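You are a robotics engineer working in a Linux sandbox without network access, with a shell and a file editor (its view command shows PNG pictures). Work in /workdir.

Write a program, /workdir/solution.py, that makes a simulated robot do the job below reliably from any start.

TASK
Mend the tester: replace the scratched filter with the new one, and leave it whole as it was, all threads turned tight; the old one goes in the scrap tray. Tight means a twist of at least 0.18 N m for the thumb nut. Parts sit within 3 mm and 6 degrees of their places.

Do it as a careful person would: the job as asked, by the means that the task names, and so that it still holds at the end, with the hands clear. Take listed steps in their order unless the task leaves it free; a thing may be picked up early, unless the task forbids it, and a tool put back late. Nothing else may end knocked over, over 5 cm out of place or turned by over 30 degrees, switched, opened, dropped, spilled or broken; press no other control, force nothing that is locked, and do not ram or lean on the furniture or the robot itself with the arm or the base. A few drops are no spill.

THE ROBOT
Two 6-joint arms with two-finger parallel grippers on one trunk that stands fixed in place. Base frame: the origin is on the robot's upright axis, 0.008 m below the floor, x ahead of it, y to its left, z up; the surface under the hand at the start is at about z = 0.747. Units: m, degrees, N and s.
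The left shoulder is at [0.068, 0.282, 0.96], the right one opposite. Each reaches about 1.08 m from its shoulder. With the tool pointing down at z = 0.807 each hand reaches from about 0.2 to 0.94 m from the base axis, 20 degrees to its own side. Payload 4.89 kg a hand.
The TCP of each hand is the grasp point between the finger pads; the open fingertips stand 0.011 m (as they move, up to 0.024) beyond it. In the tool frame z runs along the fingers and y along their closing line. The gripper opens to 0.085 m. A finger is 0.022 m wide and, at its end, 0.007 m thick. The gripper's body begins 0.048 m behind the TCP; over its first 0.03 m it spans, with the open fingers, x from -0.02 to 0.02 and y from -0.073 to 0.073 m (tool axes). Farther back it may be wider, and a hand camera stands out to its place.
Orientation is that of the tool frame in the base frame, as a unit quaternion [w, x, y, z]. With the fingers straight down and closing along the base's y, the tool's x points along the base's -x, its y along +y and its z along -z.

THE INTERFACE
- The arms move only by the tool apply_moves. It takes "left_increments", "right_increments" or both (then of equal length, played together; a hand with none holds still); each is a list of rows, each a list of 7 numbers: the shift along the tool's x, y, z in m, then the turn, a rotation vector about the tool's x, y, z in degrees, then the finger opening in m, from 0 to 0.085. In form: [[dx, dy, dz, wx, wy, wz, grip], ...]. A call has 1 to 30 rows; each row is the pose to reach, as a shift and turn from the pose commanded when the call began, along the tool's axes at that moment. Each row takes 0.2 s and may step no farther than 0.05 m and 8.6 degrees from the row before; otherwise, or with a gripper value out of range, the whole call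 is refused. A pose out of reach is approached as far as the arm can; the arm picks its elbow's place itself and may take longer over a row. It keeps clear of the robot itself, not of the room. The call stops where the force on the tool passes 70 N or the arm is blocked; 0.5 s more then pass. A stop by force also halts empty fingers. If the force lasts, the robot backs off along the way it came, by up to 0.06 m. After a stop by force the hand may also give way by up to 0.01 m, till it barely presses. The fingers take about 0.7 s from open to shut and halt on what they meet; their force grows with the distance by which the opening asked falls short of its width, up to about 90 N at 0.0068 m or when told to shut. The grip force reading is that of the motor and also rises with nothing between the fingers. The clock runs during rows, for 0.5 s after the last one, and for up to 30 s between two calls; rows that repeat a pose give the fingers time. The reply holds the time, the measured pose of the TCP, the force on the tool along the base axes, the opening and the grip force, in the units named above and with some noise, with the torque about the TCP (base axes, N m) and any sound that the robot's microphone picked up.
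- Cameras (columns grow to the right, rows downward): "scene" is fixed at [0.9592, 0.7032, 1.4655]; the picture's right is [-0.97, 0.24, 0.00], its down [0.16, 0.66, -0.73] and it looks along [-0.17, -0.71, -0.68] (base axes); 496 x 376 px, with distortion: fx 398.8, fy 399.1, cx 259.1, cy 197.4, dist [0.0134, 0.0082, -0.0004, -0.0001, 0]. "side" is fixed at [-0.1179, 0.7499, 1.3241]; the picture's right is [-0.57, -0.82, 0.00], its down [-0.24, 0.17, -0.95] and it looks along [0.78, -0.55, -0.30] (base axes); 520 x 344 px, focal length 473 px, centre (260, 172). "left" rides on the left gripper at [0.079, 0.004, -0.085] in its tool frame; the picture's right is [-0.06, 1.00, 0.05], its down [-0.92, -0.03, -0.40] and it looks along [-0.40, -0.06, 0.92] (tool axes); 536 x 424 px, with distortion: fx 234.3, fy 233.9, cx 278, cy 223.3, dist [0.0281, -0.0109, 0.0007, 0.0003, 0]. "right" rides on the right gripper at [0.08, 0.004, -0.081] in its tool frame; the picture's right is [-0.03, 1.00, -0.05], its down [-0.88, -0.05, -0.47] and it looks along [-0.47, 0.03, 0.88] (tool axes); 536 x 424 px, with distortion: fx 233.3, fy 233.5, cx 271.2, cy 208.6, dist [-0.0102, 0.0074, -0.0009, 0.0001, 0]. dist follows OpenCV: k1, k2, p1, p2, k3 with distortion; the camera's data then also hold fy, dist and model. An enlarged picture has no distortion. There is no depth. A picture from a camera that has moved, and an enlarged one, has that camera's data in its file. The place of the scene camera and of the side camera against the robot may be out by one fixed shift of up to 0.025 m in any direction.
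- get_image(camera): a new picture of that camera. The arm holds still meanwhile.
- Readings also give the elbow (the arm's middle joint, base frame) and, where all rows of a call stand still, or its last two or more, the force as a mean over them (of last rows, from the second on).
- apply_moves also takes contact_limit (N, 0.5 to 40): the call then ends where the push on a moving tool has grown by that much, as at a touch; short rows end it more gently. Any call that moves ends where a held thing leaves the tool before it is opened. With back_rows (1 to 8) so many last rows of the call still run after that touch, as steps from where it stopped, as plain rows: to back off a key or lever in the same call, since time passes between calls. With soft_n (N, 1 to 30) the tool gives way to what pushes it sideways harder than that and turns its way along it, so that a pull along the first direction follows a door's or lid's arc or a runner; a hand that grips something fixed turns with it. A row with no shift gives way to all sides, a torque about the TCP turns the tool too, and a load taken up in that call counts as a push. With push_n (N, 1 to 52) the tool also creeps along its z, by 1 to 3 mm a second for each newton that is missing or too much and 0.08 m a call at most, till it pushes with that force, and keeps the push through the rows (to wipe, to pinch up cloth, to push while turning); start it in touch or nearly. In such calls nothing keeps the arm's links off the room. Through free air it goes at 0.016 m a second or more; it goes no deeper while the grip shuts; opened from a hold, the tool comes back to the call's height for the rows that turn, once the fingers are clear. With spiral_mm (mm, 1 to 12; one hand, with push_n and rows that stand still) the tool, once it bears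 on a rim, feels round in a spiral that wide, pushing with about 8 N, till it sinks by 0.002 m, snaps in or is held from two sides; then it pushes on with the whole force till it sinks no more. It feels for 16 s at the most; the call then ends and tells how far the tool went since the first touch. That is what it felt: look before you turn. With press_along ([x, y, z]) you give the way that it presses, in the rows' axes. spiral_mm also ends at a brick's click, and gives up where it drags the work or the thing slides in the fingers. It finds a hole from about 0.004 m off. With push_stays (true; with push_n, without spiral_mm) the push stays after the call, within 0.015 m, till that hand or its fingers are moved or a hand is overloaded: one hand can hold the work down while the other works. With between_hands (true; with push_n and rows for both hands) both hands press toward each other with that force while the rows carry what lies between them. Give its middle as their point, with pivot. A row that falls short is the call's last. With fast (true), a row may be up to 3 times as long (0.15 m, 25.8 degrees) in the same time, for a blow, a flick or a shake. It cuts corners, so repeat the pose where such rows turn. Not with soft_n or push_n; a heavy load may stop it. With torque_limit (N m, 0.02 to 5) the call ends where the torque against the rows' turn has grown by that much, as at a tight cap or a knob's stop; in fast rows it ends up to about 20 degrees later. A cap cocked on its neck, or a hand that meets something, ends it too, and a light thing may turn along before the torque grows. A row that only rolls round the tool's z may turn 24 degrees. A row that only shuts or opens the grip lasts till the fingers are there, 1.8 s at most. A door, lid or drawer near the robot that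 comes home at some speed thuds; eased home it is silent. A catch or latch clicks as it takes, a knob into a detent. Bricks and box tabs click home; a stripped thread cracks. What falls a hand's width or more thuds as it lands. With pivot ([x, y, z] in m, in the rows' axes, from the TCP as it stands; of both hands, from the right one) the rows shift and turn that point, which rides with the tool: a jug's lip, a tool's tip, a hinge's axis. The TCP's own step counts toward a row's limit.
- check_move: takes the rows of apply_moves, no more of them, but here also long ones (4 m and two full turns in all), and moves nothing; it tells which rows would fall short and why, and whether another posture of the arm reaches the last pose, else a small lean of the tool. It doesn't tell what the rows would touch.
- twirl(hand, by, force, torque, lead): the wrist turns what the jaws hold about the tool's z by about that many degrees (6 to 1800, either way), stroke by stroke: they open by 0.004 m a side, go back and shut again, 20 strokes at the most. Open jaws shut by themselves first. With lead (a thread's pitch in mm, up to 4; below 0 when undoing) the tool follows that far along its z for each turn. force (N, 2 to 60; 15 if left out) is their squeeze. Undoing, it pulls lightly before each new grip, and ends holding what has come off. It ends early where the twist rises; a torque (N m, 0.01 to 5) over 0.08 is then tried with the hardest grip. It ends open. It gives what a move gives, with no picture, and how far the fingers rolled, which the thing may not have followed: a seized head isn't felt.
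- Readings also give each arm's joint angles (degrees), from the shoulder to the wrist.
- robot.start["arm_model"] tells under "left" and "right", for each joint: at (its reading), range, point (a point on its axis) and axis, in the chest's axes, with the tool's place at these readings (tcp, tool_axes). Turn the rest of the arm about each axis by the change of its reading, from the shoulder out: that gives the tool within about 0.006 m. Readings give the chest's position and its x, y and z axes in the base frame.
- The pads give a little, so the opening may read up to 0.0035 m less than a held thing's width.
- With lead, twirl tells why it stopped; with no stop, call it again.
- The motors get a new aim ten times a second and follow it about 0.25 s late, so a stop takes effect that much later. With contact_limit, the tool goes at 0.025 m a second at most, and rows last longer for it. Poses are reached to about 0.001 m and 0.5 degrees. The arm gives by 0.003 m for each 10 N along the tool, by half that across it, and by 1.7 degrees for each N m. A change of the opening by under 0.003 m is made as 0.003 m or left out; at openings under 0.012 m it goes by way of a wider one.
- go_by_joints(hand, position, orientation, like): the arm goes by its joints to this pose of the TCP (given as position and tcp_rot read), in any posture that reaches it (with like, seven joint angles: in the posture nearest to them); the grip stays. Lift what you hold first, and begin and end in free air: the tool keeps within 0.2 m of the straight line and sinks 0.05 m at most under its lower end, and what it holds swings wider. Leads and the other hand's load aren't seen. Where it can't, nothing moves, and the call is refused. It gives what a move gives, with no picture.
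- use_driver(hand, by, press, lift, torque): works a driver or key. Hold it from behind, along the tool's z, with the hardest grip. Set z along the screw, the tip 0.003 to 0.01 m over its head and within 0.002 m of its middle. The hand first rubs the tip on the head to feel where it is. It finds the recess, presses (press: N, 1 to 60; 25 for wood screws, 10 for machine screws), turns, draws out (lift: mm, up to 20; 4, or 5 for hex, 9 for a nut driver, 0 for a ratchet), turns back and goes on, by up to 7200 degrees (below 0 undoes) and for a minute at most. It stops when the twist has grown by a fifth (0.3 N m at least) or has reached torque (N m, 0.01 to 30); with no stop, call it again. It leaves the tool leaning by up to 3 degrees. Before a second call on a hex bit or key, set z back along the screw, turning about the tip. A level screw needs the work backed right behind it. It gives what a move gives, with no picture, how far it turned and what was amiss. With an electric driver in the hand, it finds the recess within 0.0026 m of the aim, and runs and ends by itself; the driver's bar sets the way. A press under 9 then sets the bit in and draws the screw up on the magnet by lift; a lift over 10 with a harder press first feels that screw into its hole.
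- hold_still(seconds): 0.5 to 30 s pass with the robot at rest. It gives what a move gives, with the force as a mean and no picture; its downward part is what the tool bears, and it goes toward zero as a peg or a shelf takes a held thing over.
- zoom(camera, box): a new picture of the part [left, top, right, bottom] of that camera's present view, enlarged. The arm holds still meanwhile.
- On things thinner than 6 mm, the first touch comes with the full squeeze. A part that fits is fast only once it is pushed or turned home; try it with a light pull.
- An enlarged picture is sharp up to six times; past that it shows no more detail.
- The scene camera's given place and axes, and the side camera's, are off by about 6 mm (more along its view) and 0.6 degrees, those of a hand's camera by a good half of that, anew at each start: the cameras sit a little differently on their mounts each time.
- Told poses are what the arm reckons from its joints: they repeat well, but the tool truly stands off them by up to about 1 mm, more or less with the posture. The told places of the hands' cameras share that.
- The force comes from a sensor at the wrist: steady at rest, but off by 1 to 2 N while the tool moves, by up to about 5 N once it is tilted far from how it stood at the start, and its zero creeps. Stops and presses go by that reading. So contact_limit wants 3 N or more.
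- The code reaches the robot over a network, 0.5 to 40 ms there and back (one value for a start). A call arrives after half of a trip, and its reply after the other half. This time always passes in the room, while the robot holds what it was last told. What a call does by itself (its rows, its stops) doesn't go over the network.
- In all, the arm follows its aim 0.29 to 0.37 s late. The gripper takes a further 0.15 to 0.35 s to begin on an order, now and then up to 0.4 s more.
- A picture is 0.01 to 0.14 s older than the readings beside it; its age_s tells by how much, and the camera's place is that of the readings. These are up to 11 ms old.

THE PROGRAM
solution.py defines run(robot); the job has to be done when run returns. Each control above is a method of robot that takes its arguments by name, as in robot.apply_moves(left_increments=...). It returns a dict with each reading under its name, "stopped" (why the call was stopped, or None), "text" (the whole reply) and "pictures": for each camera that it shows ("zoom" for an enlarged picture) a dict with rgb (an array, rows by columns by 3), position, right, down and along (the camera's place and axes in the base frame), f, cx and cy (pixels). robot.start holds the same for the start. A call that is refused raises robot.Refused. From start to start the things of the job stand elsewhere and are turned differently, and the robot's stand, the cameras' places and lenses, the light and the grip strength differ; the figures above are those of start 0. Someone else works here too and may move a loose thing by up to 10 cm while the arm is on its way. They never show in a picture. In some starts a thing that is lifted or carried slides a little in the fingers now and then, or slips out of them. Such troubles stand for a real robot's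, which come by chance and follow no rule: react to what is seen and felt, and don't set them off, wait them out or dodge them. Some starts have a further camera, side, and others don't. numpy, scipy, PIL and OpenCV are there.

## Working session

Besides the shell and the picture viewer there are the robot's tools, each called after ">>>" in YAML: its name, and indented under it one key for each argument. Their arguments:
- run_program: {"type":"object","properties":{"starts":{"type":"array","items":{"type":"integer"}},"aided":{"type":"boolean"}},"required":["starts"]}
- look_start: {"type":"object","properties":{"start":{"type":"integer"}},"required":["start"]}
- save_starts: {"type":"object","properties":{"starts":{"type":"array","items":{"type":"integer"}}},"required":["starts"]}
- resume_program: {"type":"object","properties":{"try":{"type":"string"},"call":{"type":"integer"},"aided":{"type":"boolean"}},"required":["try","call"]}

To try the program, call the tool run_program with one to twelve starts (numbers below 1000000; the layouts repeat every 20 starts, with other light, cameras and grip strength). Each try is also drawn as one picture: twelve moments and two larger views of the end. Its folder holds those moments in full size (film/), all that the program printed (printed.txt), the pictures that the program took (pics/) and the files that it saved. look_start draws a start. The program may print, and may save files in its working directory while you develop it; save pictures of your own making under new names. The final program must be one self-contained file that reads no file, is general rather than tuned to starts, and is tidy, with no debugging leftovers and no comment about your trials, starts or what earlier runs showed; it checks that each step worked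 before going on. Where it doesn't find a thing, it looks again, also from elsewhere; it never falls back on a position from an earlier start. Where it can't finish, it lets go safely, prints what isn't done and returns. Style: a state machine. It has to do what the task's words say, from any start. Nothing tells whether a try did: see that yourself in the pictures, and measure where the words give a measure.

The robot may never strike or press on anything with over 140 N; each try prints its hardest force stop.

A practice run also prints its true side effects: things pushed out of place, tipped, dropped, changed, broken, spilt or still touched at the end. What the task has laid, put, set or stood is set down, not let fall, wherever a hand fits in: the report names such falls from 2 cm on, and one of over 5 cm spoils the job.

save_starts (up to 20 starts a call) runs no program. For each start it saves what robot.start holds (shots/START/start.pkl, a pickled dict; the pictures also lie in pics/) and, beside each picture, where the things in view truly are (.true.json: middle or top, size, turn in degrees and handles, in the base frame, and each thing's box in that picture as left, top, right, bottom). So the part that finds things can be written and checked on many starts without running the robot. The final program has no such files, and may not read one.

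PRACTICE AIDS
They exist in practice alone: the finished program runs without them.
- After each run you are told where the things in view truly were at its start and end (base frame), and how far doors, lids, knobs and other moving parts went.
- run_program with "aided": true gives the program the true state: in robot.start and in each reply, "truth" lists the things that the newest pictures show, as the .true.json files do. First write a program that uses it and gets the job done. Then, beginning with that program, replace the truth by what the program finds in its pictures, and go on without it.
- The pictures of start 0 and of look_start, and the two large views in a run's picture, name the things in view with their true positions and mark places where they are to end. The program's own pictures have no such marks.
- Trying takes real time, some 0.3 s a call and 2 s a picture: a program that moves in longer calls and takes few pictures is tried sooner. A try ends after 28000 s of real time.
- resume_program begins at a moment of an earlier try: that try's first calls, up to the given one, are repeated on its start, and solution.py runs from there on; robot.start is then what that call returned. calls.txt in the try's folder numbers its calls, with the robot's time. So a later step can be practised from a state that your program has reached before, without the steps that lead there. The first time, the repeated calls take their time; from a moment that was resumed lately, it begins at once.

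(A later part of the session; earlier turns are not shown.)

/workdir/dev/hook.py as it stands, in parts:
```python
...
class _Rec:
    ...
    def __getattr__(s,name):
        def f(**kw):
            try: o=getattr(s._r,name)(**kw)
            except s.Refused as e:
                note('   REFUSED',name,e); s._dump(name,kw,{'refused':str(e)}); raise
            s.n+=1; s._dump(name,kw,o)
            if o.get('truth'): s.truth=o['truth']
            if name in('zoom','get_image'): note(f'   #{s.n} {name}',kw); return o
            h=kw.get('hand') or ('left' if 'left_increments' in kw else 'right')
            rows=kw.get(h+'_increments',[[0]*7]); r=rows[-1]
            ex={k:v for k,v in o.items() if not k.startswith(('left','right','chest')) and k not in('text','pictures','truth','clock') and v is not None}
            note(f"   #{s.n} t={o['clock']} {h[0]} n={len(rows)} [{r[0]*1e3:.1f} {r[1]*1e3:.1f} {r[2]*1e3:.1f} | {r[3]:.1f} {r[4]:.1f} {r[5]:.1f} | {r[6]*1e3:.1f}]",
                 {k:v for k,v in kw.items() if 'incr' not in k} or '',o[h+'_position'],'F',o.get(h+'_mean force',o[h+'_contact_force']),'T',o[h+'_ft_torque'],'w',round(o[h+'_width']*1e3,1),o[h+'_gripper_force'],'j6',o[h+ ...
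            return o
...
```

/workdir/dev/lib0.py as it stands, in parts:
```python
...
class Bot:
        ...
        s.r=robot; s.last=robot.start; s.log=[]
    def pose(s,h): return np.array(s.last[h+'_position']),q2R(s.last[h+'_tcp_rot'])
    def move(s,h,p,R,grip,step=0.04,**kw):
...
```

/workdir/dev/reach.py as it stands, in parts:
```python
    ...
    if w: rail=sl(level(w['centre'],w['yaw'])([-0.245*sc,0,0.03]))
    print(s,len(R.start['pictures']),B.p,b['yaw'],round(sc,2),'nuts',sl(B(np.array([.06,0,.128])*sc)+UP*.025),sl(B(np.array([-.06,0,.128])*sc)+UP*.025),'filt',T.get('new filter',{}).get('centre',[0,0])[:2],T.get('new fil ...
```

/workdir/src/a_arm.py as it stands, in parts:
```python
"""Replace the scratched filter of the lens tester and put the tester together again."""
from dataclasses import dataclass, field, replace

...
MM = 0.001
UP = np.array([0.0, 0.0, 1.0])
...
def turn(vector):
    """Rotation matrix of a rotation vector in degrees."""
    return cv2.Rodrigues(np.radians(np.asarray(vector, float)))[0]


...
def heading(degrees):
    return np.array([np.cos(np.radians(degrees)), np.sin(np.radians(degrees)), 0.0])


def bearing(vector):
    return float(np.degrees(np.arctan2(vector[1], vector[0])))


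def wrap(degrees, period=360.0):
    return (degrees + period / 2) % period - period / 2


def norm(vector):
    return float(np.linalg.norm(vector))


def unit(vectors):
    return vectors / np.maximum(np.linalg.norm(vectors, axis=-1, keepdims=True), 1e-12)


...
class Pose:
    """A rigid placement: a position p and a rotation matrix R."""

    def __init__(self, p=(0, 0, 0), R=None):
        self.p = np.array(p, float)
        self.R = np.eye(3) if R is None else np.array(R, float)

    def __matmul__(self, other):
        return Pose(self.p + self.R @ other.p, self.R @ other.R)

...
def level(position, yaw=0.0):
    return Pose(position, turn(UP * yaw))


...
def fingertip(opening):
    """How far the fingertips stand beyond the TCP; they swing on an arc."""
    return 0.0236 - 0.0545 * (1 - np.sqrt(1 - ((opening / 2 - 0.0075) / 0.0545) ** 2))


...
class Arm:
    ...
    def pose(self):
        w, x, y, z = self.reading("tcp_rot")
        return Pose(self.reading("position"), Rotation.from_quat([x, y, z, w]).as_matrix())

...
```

```bash
cd /workdir; python3 - <<'E'
import re
s=open('src/a_arm.py').read()
s=s.replace("return 0.0236 - 0.0545 * (1 - np.sqrt(1 - ((opening / 2 - 0.0075) / 0.0545) ** 2))","return float(np.sqrt(0.0575 ** 2 - (opening / 2 - 0.0057) ** 2) - 0.033)")
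open('src/a_arm.py','w').write(s)
E
cat > src/b_shapes.py <<'E'


# ---------------------------------------------------------------- shapes

@dataclass
class Solid:
    """An upright box (half sizes a, b) or, without b, a cylinder of radius a; in mm."""
    paint: str
    z0: float
    z1: float
    a: float
    b: float = None
    x: float = 0.0
    y: float = 0.0

    def outline(self, spacing):
        """Points round the footprint and their outward normals."""
        if self.b is None:
            angles = np.linspace(0, 2 * np.pi, max(28, int(9 * self.a / spacing)), endpoint=False)
            normals = np.c_[np.cos(angles), np.sin(angles)]
            return normals * self.a + [self.x, self.y], normals
        points, normals = [], []
        for normal, length in (((1, 0), self.b), ((-1, 0), self.b), ((0, 1), self.a), ((0, -1), self.a)):
            count = max(2, int(2 * length / spacing))
            along = (2 * np.arange(count) + 1) / count - 1
            points.append((normal + np.outer(along, normal[::-1])) * [self.a, self.b])
            normals.append(np.tile(normal, (count, 1)))
        return np.vstack(points) + [self.x, self.y], np.vstack(normals).astype(float)

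    def beside(self, points):
        """Signed distance from the footprint."""
        x, y = points[..., 0] - self.x, points[..., 1] - self.y
        if self.b is None:
            return np.hypot(x, y) - self.a
        return corner_distance(np.abs(x) - self.a, np.abs(y) - self.b)

    def distance(self, points):
        return corner_distance(self.beside(points), np.maximum(self.z0 - points[..., 2], points[..., 2] - self.z1))

    def crossing(self, eye, rays, skin):
        """Where the rays enter and leave the solid, as shares of their length."""
        enter, leave = np.zeros(len(rays)), np.ones(len(rays))
        slabs = [(2, self.z0, self.z1)]
        if self.b is None:
            offset = eye[:2] - [self.x, self.y]
            square = np.maximum((rays[:, :2] ** 2).sum(1), 1e-9)
            middle = -(rays[:, :2] @ offset) / square
            half = np.sqrt(np.maximum(middle ** 2 - (offset @ offset - (self.a - skin) ** 2) / square, 0))
            enter, leave = np.maximum(enter, middle - half), np.minimum(leave, middle + half)
        else:
            slabs += [(0, self.x - self.a, self.x + self.a), (1, self.y - self.b, self.y + self.b)]
        for axis, low, high in slabs:
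            along = np.where(np.abs(rays[:, axis]) < 1e-9, 1e-9, rays[:, axis])
            one, two = (low + skin - eye[axis]) / along, (high - skin - eye[axis]) / along
            enter, leave = np.maximum(enter, np.minimum(one, two)), np.minimum(leave, np.maximum(one, two))
        return enter, leave


def corner_distance(one, two):
    return np.hypot(np.maximum(one, 0), np.maximum(two, 0)) + np.minimum(np.maximum(one, two), 0)


def lifted(points, z):
    return np.c_[points, np.full(len(points), float(z))]


class Shape:
    """Solids less holes, with points along its edges and on its faces."""

    def __init__(self, solids, holes=(), spacing=2.0):
        self.solids, self.holes, self.spacing = list(solids), list(holes), spacing
        self.height = max(solid.z1 for solid in self.solids)

    def distance(self, points):
        return np.min([solid.distance(points) for solid in self.solids], axis=0)

    def contains(self, points):
        inside = self.distance(points) < 0
        for hole in self.holes:
            inside &= hole.distance(points) > 0
        return inside

    @cached_property
    def rims(self):
        """The level edges: points, tangents, and the way from each to the foot of its wall."""
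        points, tangents, walls = [], [], []
        for solid in self.solids + self.holes:
            outline, normals = solid.outline(self.spacing)
            for z in (solid.z0, solid.z1):
                ring, out = lifted(outline, z), lifted(normals, 0)
                filled = sum(self.contains(ring + 0.2 * (i * out + k * UP)).astype(int) for i in (-1, 1) for k in (-1, 1))
                edge = filled % 2 == 1
                points.append(ring[edge])
                tangents.append(np.cross(UP, out)[edge])
                walls.append(np.tile(UP * (solid.z0 - z), (edge.sum(), 1)))
        return np.vstack(points), np.vstack(tangents), np.vstack(walls)

    def flanks(self, eye):
        """Points on the upright edges, and on the cylinders' outlines as the eye sees them."""
        points = [np.zeros((0, 3))]
        for solid in self.solids:
            offset = eye[:2] - [solid.x, solid.y]
            if solid.b is not None:
                feet = [(i * solid.a, k * solid.b) for i in (-1, 1) for k in (-1, 1)]
            elif norm(offset) > 1.5 * solid.a:
                spread = np.degrees(np.arccos(solid.a / norm(offset)))
                feet = [heading(bearing(offset) + side * spread)[:2] * solid.a for side in (-1, 1)]
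            else:
                continue
            heights = np.arange(solid.z0 + 1.5, solid.z1 - 1.4, self.spacing)
            points += [np.outer(heights, UP) + [solid.x + x, solid.y + y, 0] for x, y in feet]
        return np.vstack(points)

    @cached_property
    def faces(self):
        """Points on the faces, away from their edges, and the paint of each."""
        points, paints = [], []
        for solid in self.solids:
            outline, _ = solid.outline(3 * self.spacing)
            middle = np.array([solid.x, solid.y])
            rings = [lifted(middle + (outline - middle) * share, z) for share in (0.3, 0.6, 0.9) for z in (solid.z0, solid.z1)]
            rings += [lifted(outline, z) for z in np.arange(solid.z0 + 3, solid.z1 - 2, 10)]
            found = np.vstack(rings)
            for hole in self.holes:
                found = found[hole.distance(found) > 1.0]
            points.append(found)
            paints += [solid.paint] * len(found)
        return np.vstack(points), np.array(paints)

    @cached_property
    def hull(self):
        """Points all over the outside, to measure clearances with."""
        rings = []
        for solid in self.solids:
            outline, _ = solid.outline(9.0)
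            if solid.b is None:
                outline = outline[::2]
            else:
                corners = [(solid.x + i * solid.a, solid.y + k * solid.b) for i in (-1, 1) for k in (-1, 1)]
                outline = np.vstack([outline, corners])
            rings += [lifted(outline, z) for z in np.linspace(solid.z0, solid.z1, 2 + int((solid.z1 - solid.z0) / 25))]
        return np.vstack(rings)

    def hides(self, eye, points, skin):
        rays = points - eye
        hidden = np.zeros(len(points), bool)
        for solid in self.solids:
            enter, leave = solid.crossing(eye, rays, skin)
            hit = leave > enter
            for hole in self.holes if hit.any() else ():
                hit &= np.maximum(*(hole.distance(eye + rays * t[:, None]) for t in (enter, leave))) > max(skin, 0)
            hidden |= hit
        return hidden


@dataclass(eq=False)
class Body:
    """A thing in the room: a shape, placed and scaled."""
    name: str
    shape: Shape
    pose: Pose
    scale: float = 1.0

    @property
    def mm(self):
        return self.scale * MM

    @property
    def middle(self):
        return self.place(UP * self.shape.height / 2)

    def place(self, points):
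        return self.pose(np.asarray(points, float) * self.mm)

    def local(self, points):
        return (points - self.pose.p) @ self.pose.R / self.mm

    def distance(self, points):
        return self.shape.distance(self.local(points)) * self.mm

    def at(self, pose):
        return replace(self, pose=pose)


# The kit's proportions, in mm for studs 120 mm apart; its true size is measured at each start.
STUD, STUD_TOP = 60.0, 128.0
BLOCK_TOP, POCKET_FLOOR, STAGE_SEAT, TUBE_SEAT, BRIDGE_SEAT, NUT_SEAT = 35.0, 32.0, 45.0, 53.0, 108.0, 116.0
BOARD_THICKNESS, RAIL_HEIGHT = 11.0, 8.0
RAILS = (-200.0, -290.0)


def at_studs(solid):
    return [replace(solid, x=x) for x in (-STUD, STUD)]


BASE = Shape([Solid("white", 0, BLOCK_TOP, 80, 45), *at_studs(Solid("metal", BLOCK_TOP, STAGE_SEAT, 9)),
              *at_studs(Solid("metal", STAGE_SEAT, STUD_TOP, 3.9))],
             [Solid("", POCKET_FLOOR, BLOCK_TOP, 27)], spacing=2.5)
FILTER = Shape([Solid("black", 0, 12, 26)], [Solid("", 8, 12, 22), Solid("", 0, 4, 22)])
STAGE = Shape([Solid("blue", 0, 8, 75, 28)], [Solid("", 0, 8, 21), *at_studs(Solid("", 0, 8, 5))], spacing=2.5)
TUBE = Shape([Solid("metal", 0, 55, 9)], [Solid("", 0, 55, 5)], spacing=1.5)
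BRIDGE = Shape([Solid("black", 0, 8, 75, 28), Solid("metal", 8, 20, 23.5)],
               [Solid("", 0, 20, 19), *at_studs(Solid("", 0, 8, 5))], spacing=2.5)
NUT = Shape([Solid("brass", 4, 15, 13.3), Solid("brass", 0, 4, 8)], [Solid("", 0, 15, 4.2)], spacing=1.5)
TRAY = Shape([Solid("red", 0, 21, 48, 48)], [Solid("", 4, 21, 45, 45)], spacing=4.0)
BOARD = Shape([Solid("green", -BOARD_THICKNESS, 0, 359, 129.5),
               *(Solid("white", 0, RAIL_HEIGHT, 5, 95, x=x) for x in RAILS),
               *(Solid("white", 0, 14, 4, x=x, y=-85) for x in (-10, 65))], spacing=8.0)


@lru_cache(maxsize=None)
def hand_shape(opening):
    """The gripper with its camera and wrist in the tool's frame, for an opening in mm."""
    tip, half = fingertip(opening * MM) / MM, opening / 2

    def pair(z0, z1, a, inner, outer):
        return [Solid("", z0, z1, a, (outer - inner) / 2, y=side * (outer + inner) / 2) for side in (-1, 1)]

    return Shape([*pair(tip - 38, tip, 11, half, half + 7.5),
                  *pair(tip - 38, tip - 5, 8, half + 7.5, half + 15),
                  *pair(tip - 60, tip - 36, 19.5, half - 6, half + 32),
                  Solid("", -95, tip - 60, 19.5, max(62.0, half + 31)) if False else Solid("", -95, -58, 19.5, max(63.0, half + 31)),
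                  *pair(-58, tip - 60, 19.5, max(half - 22, 4), max(56.0, half + 32)),
                  Solid("", -290, -66, 42),
                  Solid("", -165, -100, 14, 24, x=-52),
                  Solid("", -130, -90, 40, 24, x=80)])
E
cat > src/c_vision.py <<'E'


# ---------------------------------------------------------------- seeing

def ramp(values, low, high):
    return np.clip((values - low) / (high - low), 0, 1)


class View:
    """A picture without distortion, its camera, its edges and its paints."""

    BINS = 12

    def __init__(self, picture, mount=None):
        self.told = Pose(picture["position"], Rotation.from_matrix(
            np.column_stack([picture[axis] for axis in ("right", "down", "along")])).as_matrix())
        self.camera = self.told @ (mount or Pose())
        self.f = float(picture["f"])
        self.centre = np.array([picture["cx"], picture["cy"]]) - 0.5
        rgb = np.ascontiguousarray(picture["rgb"]).astype(np.float32)
        if "dist" in picture:
            ideal = np.array([[self.f, 0, self.centre[0]], [0, self.f, self.centre[1]], [0, 0, 1]])
            real = ideal.copy()
            real[1, 1] = picture["fy"]
            maps = cv2.initUndistortRectifyMap(real, np.array(picture["dist"], float), None, ideal,
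                                               rgb.shape[1::-1], cv2.CV_32FC1)
            rgb = cv2.remap(rgb, *maps, cv2.INTER_LINEAR, borderMode=cv2.BORDER_REPLICATE)
        self.rgb = rgb
        self.size = np.array(rgb.shape[1::-1])
        smooth = cv2.GaussianBlur(np.log(rgb + 25), (0, 0), 0.9)
        self.slopes = [cv2.Sobel(smooth, cv2.CV_32F, *order, scale=1 / 8) for order in ((1, 0), (0, 1))]
        self.faint = max(2.6 * float(np.median(np.linalg.norm(self.slopes[0], axis=2))), 0.012)

    def project(self, points, camera=None):
        camera = camera or self.camera
        seen = (points - camera.p) @ camera.R
        return self.f * seen[..., :2] / np.maximum(seen[..., 2:], 0.01) + self.centre

    def ground(self, pixels, z):
        """Where the pixels' rays meet the level z."""
        rays = lifted((pixels - self.centre) / self.f, 1) @ self.camera.R.T
        return self.camera.p + rays * ((z - self.camera.p[2]) / np.minimum(rays[:, 2:], -0.05))

    def frames(self, pixels, margin=3):
        return np.all((pixels > margin) & (pixels < self.size - 1 - margin), axis=-1)

    def pixels_per_metre(self, point):
        return self.f / max((point - self.camera.p) @ self.camera.R[:, 2], 0.03)

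    def shows(self, points, body, others):
        """Which points of the body are in the picture and not hidden."""
        shown = self.frames(self.project(points))
        for other, skin in [(body, 0.12), *((other, other.skin) for other in others)]:
            if other is not None and shown.any():
                shown[shown] = ~other.shape.hides(other.local(self.camera.p), other.local(points[shown]), skin)
        return shown

    def edges_of(self, body, others):
        """The body's edges that this view can show: points and tangents in the body's frame."""
        rims, tangents, walls = body.shape.rims
        flanks = body.shape.flanks(body.local(self.camera.p))
        points = np.vstack([rims, flanks])
        tangents = np.vstack([tangents, np.tile(UP, (len(flanks), 1))])
        shown = self.shows(body.place(points), body, others)
        feet = body.place(rims + walls)
        wall = np.linalg.norm(self.project(feet) - self.project(body.place(rims)), axis=1)
        shown[:len(rims)] &= ~((wall > 0.01) & (wall < 4) & self.shows(feet, body, []))
        return points[shown], tangents[shown]

    def normals(self, points, tangents):
        along = unit(self.project(points + tangents * 0.1 * MM) - self.project(points))
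        return along[..., ::-1] * [-1, 1]

    def crossings(self, pixels, normals, reach):
        """Edges met along each normal: their offsets, and their weights (zero where there is none)."""
        steps = np.arange(-reach - 1, reach + 2)
        at = (pixels[:, None] + normals[:, None] * steps[:, None]).astype(np.float32)
        du, dv = (cv2.remap(slope, at[..., 0], at[..., 1], cv2.INTER_LINEAR) for slope in self.slopes)
        nu, nv = normals[:, 0, None, None], normals[:, 1, None, None]
        across, along = np.linalg.norm(du * nu + dv * nv, axis=2), np.linalg.norm(du * nv - dv * nu, axis=2)
        before, here, after = across[:, :-2], across[:, 1:-1], across[:, 2:]
        peak = (here > before) & (here >= after) & (here > self.faint) & (here > 1.7 * along[:, 1:-1])
        offsets = steps[1:-1] + np.clip(0.5 * (before - after) / np.minimum(before - 2 * here + after, -1e-9), -0.5, 0.5)
        return offsets, peak * here / (here + 3 * self.faint)

    @cached_property
    def edge_maps(self):
        """Edge strength from 0 to 1, for each direction of the normal."""
        du, dv = self.slopes
        uu, uv, vv = (du * du).sum(2), (du * dv).sum(2), (dv * dv).sum(2)
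        strength = np.maximum(np.sqrt(np.hypot(uu - vv, 2 * uv)) - self.faint, 0)
        strength *= (strength / np.maximum(cv2.dilate(strength, np.ones((3, 3))), 1e-6)) ** 6
        angle = 0.5 * np.arctan2(2 * uv, uu - vv)
        return [(strength / (strength + 2 * self.faint) * np.cos(angle - np.pi * k / self.BINS) ** 16).astype(np.float32)
                for k in range(self.BINS)]

    def near_edges(self, slop):
        """The edge maps, widened so that they forgive a miss of so many pixels."""
        disc = cv2.getStructuringElement(cv2.MORPH_ELLIPSE, (2 * int(round(slop)) + 1,) * 2)
        return np.array([cv2.GaussianBlur(cv2.dilate(edges, disc), (0, 0), max(slop / 2, 0.5)) for edges in self.edge_maps])

    @cached_property
    def paints(self):
        """For each paint, how much each pixel looks like it, from 0 to 1."""
        red, green, blue = np.moveaxis(np.log(cv2.GaussianBlur(self.rgb, (0, 0), 1.2) + 8), 2, 0)
        warm, cool = red - green, blue - green
        light = (red + green + blue) / 3
        light = light - np.percentile(light, 75)
        grey = ramp(np.abs(warm), 0.32, 0.2) * ramp(np.abs(cool + 0.05), 0.5, 0.3)
        return {"green": ramp(warm, -0.1, -0.22) * ramp(cool - 0.15 * warm, 0.02, -0.05),
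                "blue": ramp(blue - red, 0.2, 0.4) * ramp(cool, 0.0, 0.12),
                "red": ramp(warm, 0.55, 0.8),
                "brass": ramp(cool, -0.2, -0.5) * ramp(warm, -0.2, -0.05) * ramp(warm, 0.75, 0.55),
                "black": ramp(light, 0.1, -0.5) * ramp(np.abs(warm), 0.5, 0.3),
                "white": grey * ramp(light, -0.8, -0.2),
                "metal": ramp(np.abs(warm), 0.45, 0.25) * ramp(np.abs(cool), 0.7, 0.4)}

    def lookup(self, image, pixels, *layer):
        u, v = np.moveaxis(np.clip(np.rint(pixels), 0, self.size - 1).astype(int), -1, 0)
        return image[(*layer, v, u)] * self.frames(pixels, 0)


@dataclass
class Match:
    """How well a body fits the pictures."""
    body: Body
    edges: float = 0.0     # share of its visible edges that the pictures show
    paint: float = 0.0     # share of its visible faces that have the right colour
    seen: float = 0.0      # share of its edges that nothing else hides

    @property
    def score(self):
        return self.edges * (0.5 + 0.5 * self.paint) * min(1.0, 0.4 + self.seen)

    @property
    def good(self):
        return self.edges > 0.42 and self.paint > 0.35 and self.seen > 0.3


def judge(body, views, others):
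    hits, colours, free = [], [], 0
    for view in views:
        blocking = others + view.near
        points, tangents = view.edges_of(body, blocking)
        rims = body.shape.rims[0]
        free = max(free, len(points) / max((~body.shape.hides(body.local(view.camera.p), rims, 0.12)).sum(), 1))
        if len(points):
            world = body.place(points)
            offsets, weights = view.crossings(view.project(world), view.normals(world, tangents @ body.pose.R.T), 3)
            within = 0.8 + 0.12 * MM * view.pixels_per_metre(body.middle)
            hits.append(((weights > 0) & (np.abs(offsets) < within)).any(1))
        faces, paints = body.shape.faces
        shown = view.shows(body.place(faces), body, blocking)
        colours += [view.lookup(view.paints[paint], view.project(body.place(faces[shown & (paints == paint)])))
                    for paint in set(paints[shown])]
    if not hits or not colours:
        return Match(body)
    return Match(body, float(np.concatenate(hits).mean()), float(np.concatenate(colours).mean()), min(free, 1.0))


def fit(build, spread, views, others, capture=1.5 * MM):
    """Fit a model to the edges in the pictures.

    build(x) gives the bodies and a correction of the cameras for the parameters x, which are
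    expected within spread of zero. Returns the best x.
    """
    spread = np.array(spread, float)
    x = np.zeros(len(spread))
    for width in (capture, capture / 2, capture / 4, 0.0, 0.0):
        bodies, mount = build(x)
        nudged = [build(x + 1e-3 * step) for step in np.diag(spread)]
        rows = []
        for view in views:
            for i, body in enumerate(bodies):
                points, tangents = view.edges_of(body, bodies[:i] + bodies[i + 1:] + others + view.near)
                if not len(points):
                    continue
                pixels = view.project(body.place(points), view.camera @ mount)
                normals = view.normals(body.place(points), tangents @ body.pose.R.T)
                sigma = max(width * view.pixels_per_metre(body.middle), 0.9)
                slope = [((view.project(b[i].place(points), view.camera @ m) - pixels) * normals).sum(1) for b, m in nudged]
                rows.append((np.array(slope).T * 1e3, *view.crossings(pixels, normals, int(3 * sigma) + 2), sigma))
        step = np.zeros(len(x))
        for _ in range(6):
            normal, pull = np.eye(len(x)), -x / spread
            for slope, offsets, weights, sigma in rows:
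                odds = weights * np.exp(-0.5 * ((offsets - (slope @ step)[:, None]) / sigma) ** 2)
                total = odds.sum(1)
                aim = (odds * offsets).sum(1) / np.maximum(total, 1e-12)
                weight = total / (total + 0.3) / (2 * sigma) ** 2
                normal = normal + slope.T @ (slope * weight[:, None])
                pull = pull + slope.T @ (aim * weight)
            step = np.linalg.solve(normal, pull)
        x = x + step * spread
    return x


def nudge(body, x):
    """The body shifted by x[:3] and turned about its middle by x[3:6]."""
    R, middle = turn(x[3:6]), body.middle
    return body.at(Pose(middle + x[:3] + R @ (body.pose.p - middle), R @ body.pose.R))


def refine(body, views, others, spread, capture=1.5 * MM):
    x = fit(lambda x: ([nudge(body, x)], Pose()), np.maximum(spread, 1e-7), views, others, capture)
    return judge(nudge(body, x), views, others)


def rate(bodies, views, shifts, yaws, slop, others=None, keep=4):
    """The likeliest placements of the bodies, shifted and turned as one about the first one's origin.

    With others given, the bodies are taken to be near where they are thought to be, and all that the
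    views show of them there counts; else only what is seen from straight above.
    """
    origin = bodies[0].pose.p
    turns = np.array([turn(UP * yaw) for yaw in yaws])
    shift_of, turn_of = (grid.ravel() for grid in np.meshgrid(np.arange(len(shifts)), np.arange(len(yaws))))

    def placed(points, chosen):
        return ((points - origin) @ turns.transpose(0, 2, 1))[turn_of[chosen]] + (origin + shifts[shift_of[chosen]])[:, None]

    def thinned(count, *arrays):
        arrays = [np.concatenate(array) for array in arrays]
        picks = np.unique(np.linspace(0, len(arrays[0]) - 1, count).astype(int)) if len(arrays[0]) else []
        return [array[picks] for array in arrays]

    def samples(view):
        eye = view.camera.p if others is not None else origin + 5 * UP
        parts = []
        for body in bodies:
            flanks = body.shape.flanks(body.local(eye))
            edges = body.place(np.vstack([body.shape.rims[0], flanks]))
            tangents = np.vstack([body.shape.rims[1], np.tile(UP, (len(flanks), 1))]) @ body.pose.R.T
            faces, paints = body.place(body.shape.faces[0]), body.shape.faces[1]
            blocking = bodies + (others + view.near if others is not None else [])
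            e, f = (~np.any([b.shape.hides(b.local(eye), b.local(p), b.skin) for b in blocking], axis=0) for p in (edges, faces))
            parts.append((edges[e], tangents[e], faces[f], paints[f]))
        edges, tangents, faces, paints = zip(*parts)
        return thinned(110, edges, tangents) + thinned(24, faces, paints)

    sampled = [(view, *samples(view)) for view in views]
    sampled = [entry for entry in sampled if len(entry[1]) and len(entry[3])]
    colour = np.zeros(len(shift_of))
    for chunk in np.array_split(np.arange(len(colour)), 1 + len(colour) // 20000):
        for view, _, _, faces, paints in sampled:
            for paint in set(paints):
                colour[chunk] += view.lookup(view.paints[paint], view.project(placed(faces[paints == paint], chunk))).sum(1) / len(paints)
    chosen = np.argsort(-colour)[:30000]
    score = 0.5 * colour[chosen]
    for view, edges, tangents, _, _ in sampled:
        maps = view.near_edges(slop * view.pixels_per_metre(origin + shifts.mean(0)))
        for chunk in np.array_split(np.arange(len(chosen)), 1 + len(chosen) // 4000):
            pixels = view.project(placed(edges, chosen[chunk]))
            along = view.project(placed(edges + tangents * MM, chosen[chunk])) - pixels
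            layer = np.rint(np.arctan2(along[..., 0], -along[..., 1]) / np.pi * View.BINS).astype(int) % View.BINS
            score[chunk] += view.lookup(maps, pixels, layer).mean(1)
    found = []
    while len(found) < keep and score.max() > 0:
        best = chosen[np.argmax(score)]
        R = turns[turn_of[best]]
        found.append(Pose(origin + shifts[shift_of[best]] - R @ origin, R))
        close = np.linalg.norm(shifts[shift_of[chosen]] - shifts[shift_of[best]], axis=1) < 5 * slop
        score[close & (np.abs(wrap(np.array(yaws)[turn_of[chosen]] - yaws[turn_of[best]])) < 15)] = 0
    return found


def disc(radius, step, heights=(0.0,)):
    """A grid of level shifts within a radius, at each of the heights."""
    ticks = np.arange(-int(radius / step), int(radius / step) + 1) * step
    grid = np.array([(x, y) for x in ticks for y in ticks if np.hypot(x, y) <= radius])
    return np.vstack([lifted(grid, z) for z in heights])
E
sed -i 's/^from dataclasses import dataclass, field, replace/from dataclasses import dataclass, field, replace\nfrom functools import cached_property, lru_cache/' src/a_arm.py
python3 - <<'E'
s=open('/workdir/src/b_shapes.py').read()
s=s.replace("    scale: float = 1.0\n","    scale: float = 1.0\n    skin: float = 0.12     # how deep, in mm, a ray may graze it and still pass\n")
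s=s.replace('Solid("", -95, tip - 60, 19.5, max(62.0, half + 31)) if False else ','')
open('/workdir/src/b_shapes.py','w').write(s)
s=open('/workdir/src/c_vision.py').read()
s=s.replace("def __init__(self, picture, mount=None):","def __init__(self, picture, mount=None, near=()):\n        self.near = list(near)     # the hand and its load, where they were for this picture")
open('/workdir/src/c_vision.py','w').write(s)
E
cat > dev/env.py <<'E'
import glob,pickle,sys,json,time,os
exec(compile(''.join(open(f).read() for f in sorted(glob.glob('/workdir/src/[a-z]_*.py'))),'ALL','exec'))
open('/workdir/ALL','w').write(''.join(open(f).read() for f in sorted(glob.glob('/workdir/src/[a-z]_*.py'))))
np.set_printoptions(suppress=True,linewidth=200,precision=4)
def note(*a): print(*a)
def load(run):
    out=[]
    with open(f'/workdir/runs/{run}/rec.pkl','rb') as f:
        while True:
            try: n,kw,o=pickle.load(f)
            except Exception: break
            out.append((n,kw,o))
    return out
def pic(o,c=None):
    p=dict(o['pictures'][c] if c else list(o['pictures'].values())[0])
    if p['rgb'].ndim<3: p['rgb']=cv2.imdecode(p['rgb'],1)
    return p
def toolpose(o,h):
    w,x,y,z=o[h+'_tcp_rot']; return Pose(o[h+'_position'],Rotation.from_quat([x,y,z,w]).as_matrix())
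def draw(view,bodies,others=(),k=2,gamma=0.7,cols=[(255,0,255),(0,255,255),(255,255,0),(255,80,0)]):
    im=cv2.resize((255*(view.rgb/255)**gamma).astype(np.uint8),None,fx=k,fy=k,interpolation=cv2.INTER_CUBIC)
    for i,b in enumerate(bodies):
        P,_=view.edges_of(b,[x for x in list(bodies)+list(others)+view.near if x is not b])
        for u,v in (view.project(b.place(P))+0.5)*k-0.5: cv2.circle(im,(int(round(u*16)),int(round(v*16))),10 if k>1 else 1,cols[i%len(cols)],-1,cv2.LINE_AA if k>1 else 8,4)
    return im
def mont(ims,nc,name='/workdir/dev/a.png'):
    H=max(i.shape[0] for i in ims);W=max(i.shape[1] for i in ims)
    M=np.zeros((H*((len(ims)+nc-1)//nc),W*nc,3),np.uint8)
    for i,im in enumerate(ims): M[i//nc*H:i//nc*H+im.shape[0],i%nc*W:i%nc*W+im.shape[1]]=im
    cv2.imwrite(name,M[...,::-1])
E
cat > dev/t1.py <<'E'
exec(open('/workdir/dev/env.py').read())
def tester(P,s):
    B=lambda n,sh,x,z:Body(n,sh,P@Pose(np.array([x,0,z])*s*MM),s)
    return [B('base',BASE,0,0),B('stage',STAGE,0,STAGE_SEAT),B('bridge',BRIDGE,0,BRIDGE_SEAT)]+[B('nut',NUT,x,NUT_SEAT) for x in(-STUD,STUD)]+[B('tube',TUBE,x,TUBE_SEAT) for x in(-STUD,STUD)]+[B('old',FILTER,0,POCKET_FLOOR)]
def views(run):
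    L=load(run); V=[]; last=L[0][2]; T={}
    for n,kw,o in L:
        for t in o.get('truth') or []: T.setdefault(t['name'],t)
        if n=='apply_moves' and 'clock' in o: last=o
        if n in('get_image','zoom') and kw['camera'] in('left','right'):
            h=kw['camera']; V.append(View(pic(o),None,[Body('hand',Shape(hand_shape(round(last[h+'_width']*1e3)).solids[:-1]),toolpose(last,h),skin=-2)]))
    return V,T
if __name__=='__main__':
  ims=[]
  for s in (6,11):
    V,T=views(f'005_start{s}')
    b=T['tester base']; sc=b['size'][0]/.16; P=level([*b['centre'][:2],b['foot_top_z'][0]],b['yaw'])
    w=T['work board']; board=Body('board',BOARD,level([*w['centre'][:2],P.p[2]],w['yaw']),sc)
    def build(x):
        bs=tester(level(P.p+x[:3],P.yaw+x[3]),sc+x[4])
        return bs,Pose(x[5:8],turn(x[8:11]))
    t=time.time()
    x=fit(build,[.003]*3+[2,.02]+[.004]*3+[.4]*3,V[:8],[],capture=4*MM); print(x,time.time()-t)
    bs,m=build(x)
    for v in V: v.camera=v.camera@m
    print([(b.name,round(j.edges,2),round(j.paint,2),round(j.seen,2)) for b in bs for j in [judge(b,V[3:8:2],[o for o in bs if o is not b])]])
    ims+=[draw(V[0],bs+[board]+V[0].near),draw(V[3],bs)]
  mont(ims,2)
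E
python3 dev/t1.py
```

```text
[-0.0006  0.      0.0002  0.1172  0.     -0.0033 -0.0011 -0.0018  0.1648  0.0646  0.2667] 0.8081297874450684
[('base', 0.64, 0.8, np.float64(0.35)), ('stage', 0.65, 0.66, np.float64(0.4)), ('bridge', 0.41, 0.92, np.float64(0.81)), ('nut', 0.74, 0.86, 1.0), ('nut', 0.72, 1.0, 1.0), ('tube', 0.0, 0.0, 0.0), ('tube', 0.0, 0.0, 0.0), ('old', 0.0, 0.0, 0.0)]
[-0.0005 -0.0007  0.0007  0.1177 -0.0015  0.0025 -0.0009  0.0007  0.4219  0.1493  0.0977] 0.8020870685577393
[('base', 0.64, 0.86, np.float64(0.37)), ('stage', 0.67, 0.74, np.float64(0.39)), ('bridge', 0.44, 0.92, np.float64(0.81)), ('nut', 0.85, 1.0, 1.0), ('nut', 0.8, 1.0, 1.0), ('tube', 0.0, 0.0, 0.0), ('tube', 0.0, 0.0, 0.0), ('old', 0.0, 0.0, 0.0)]
```

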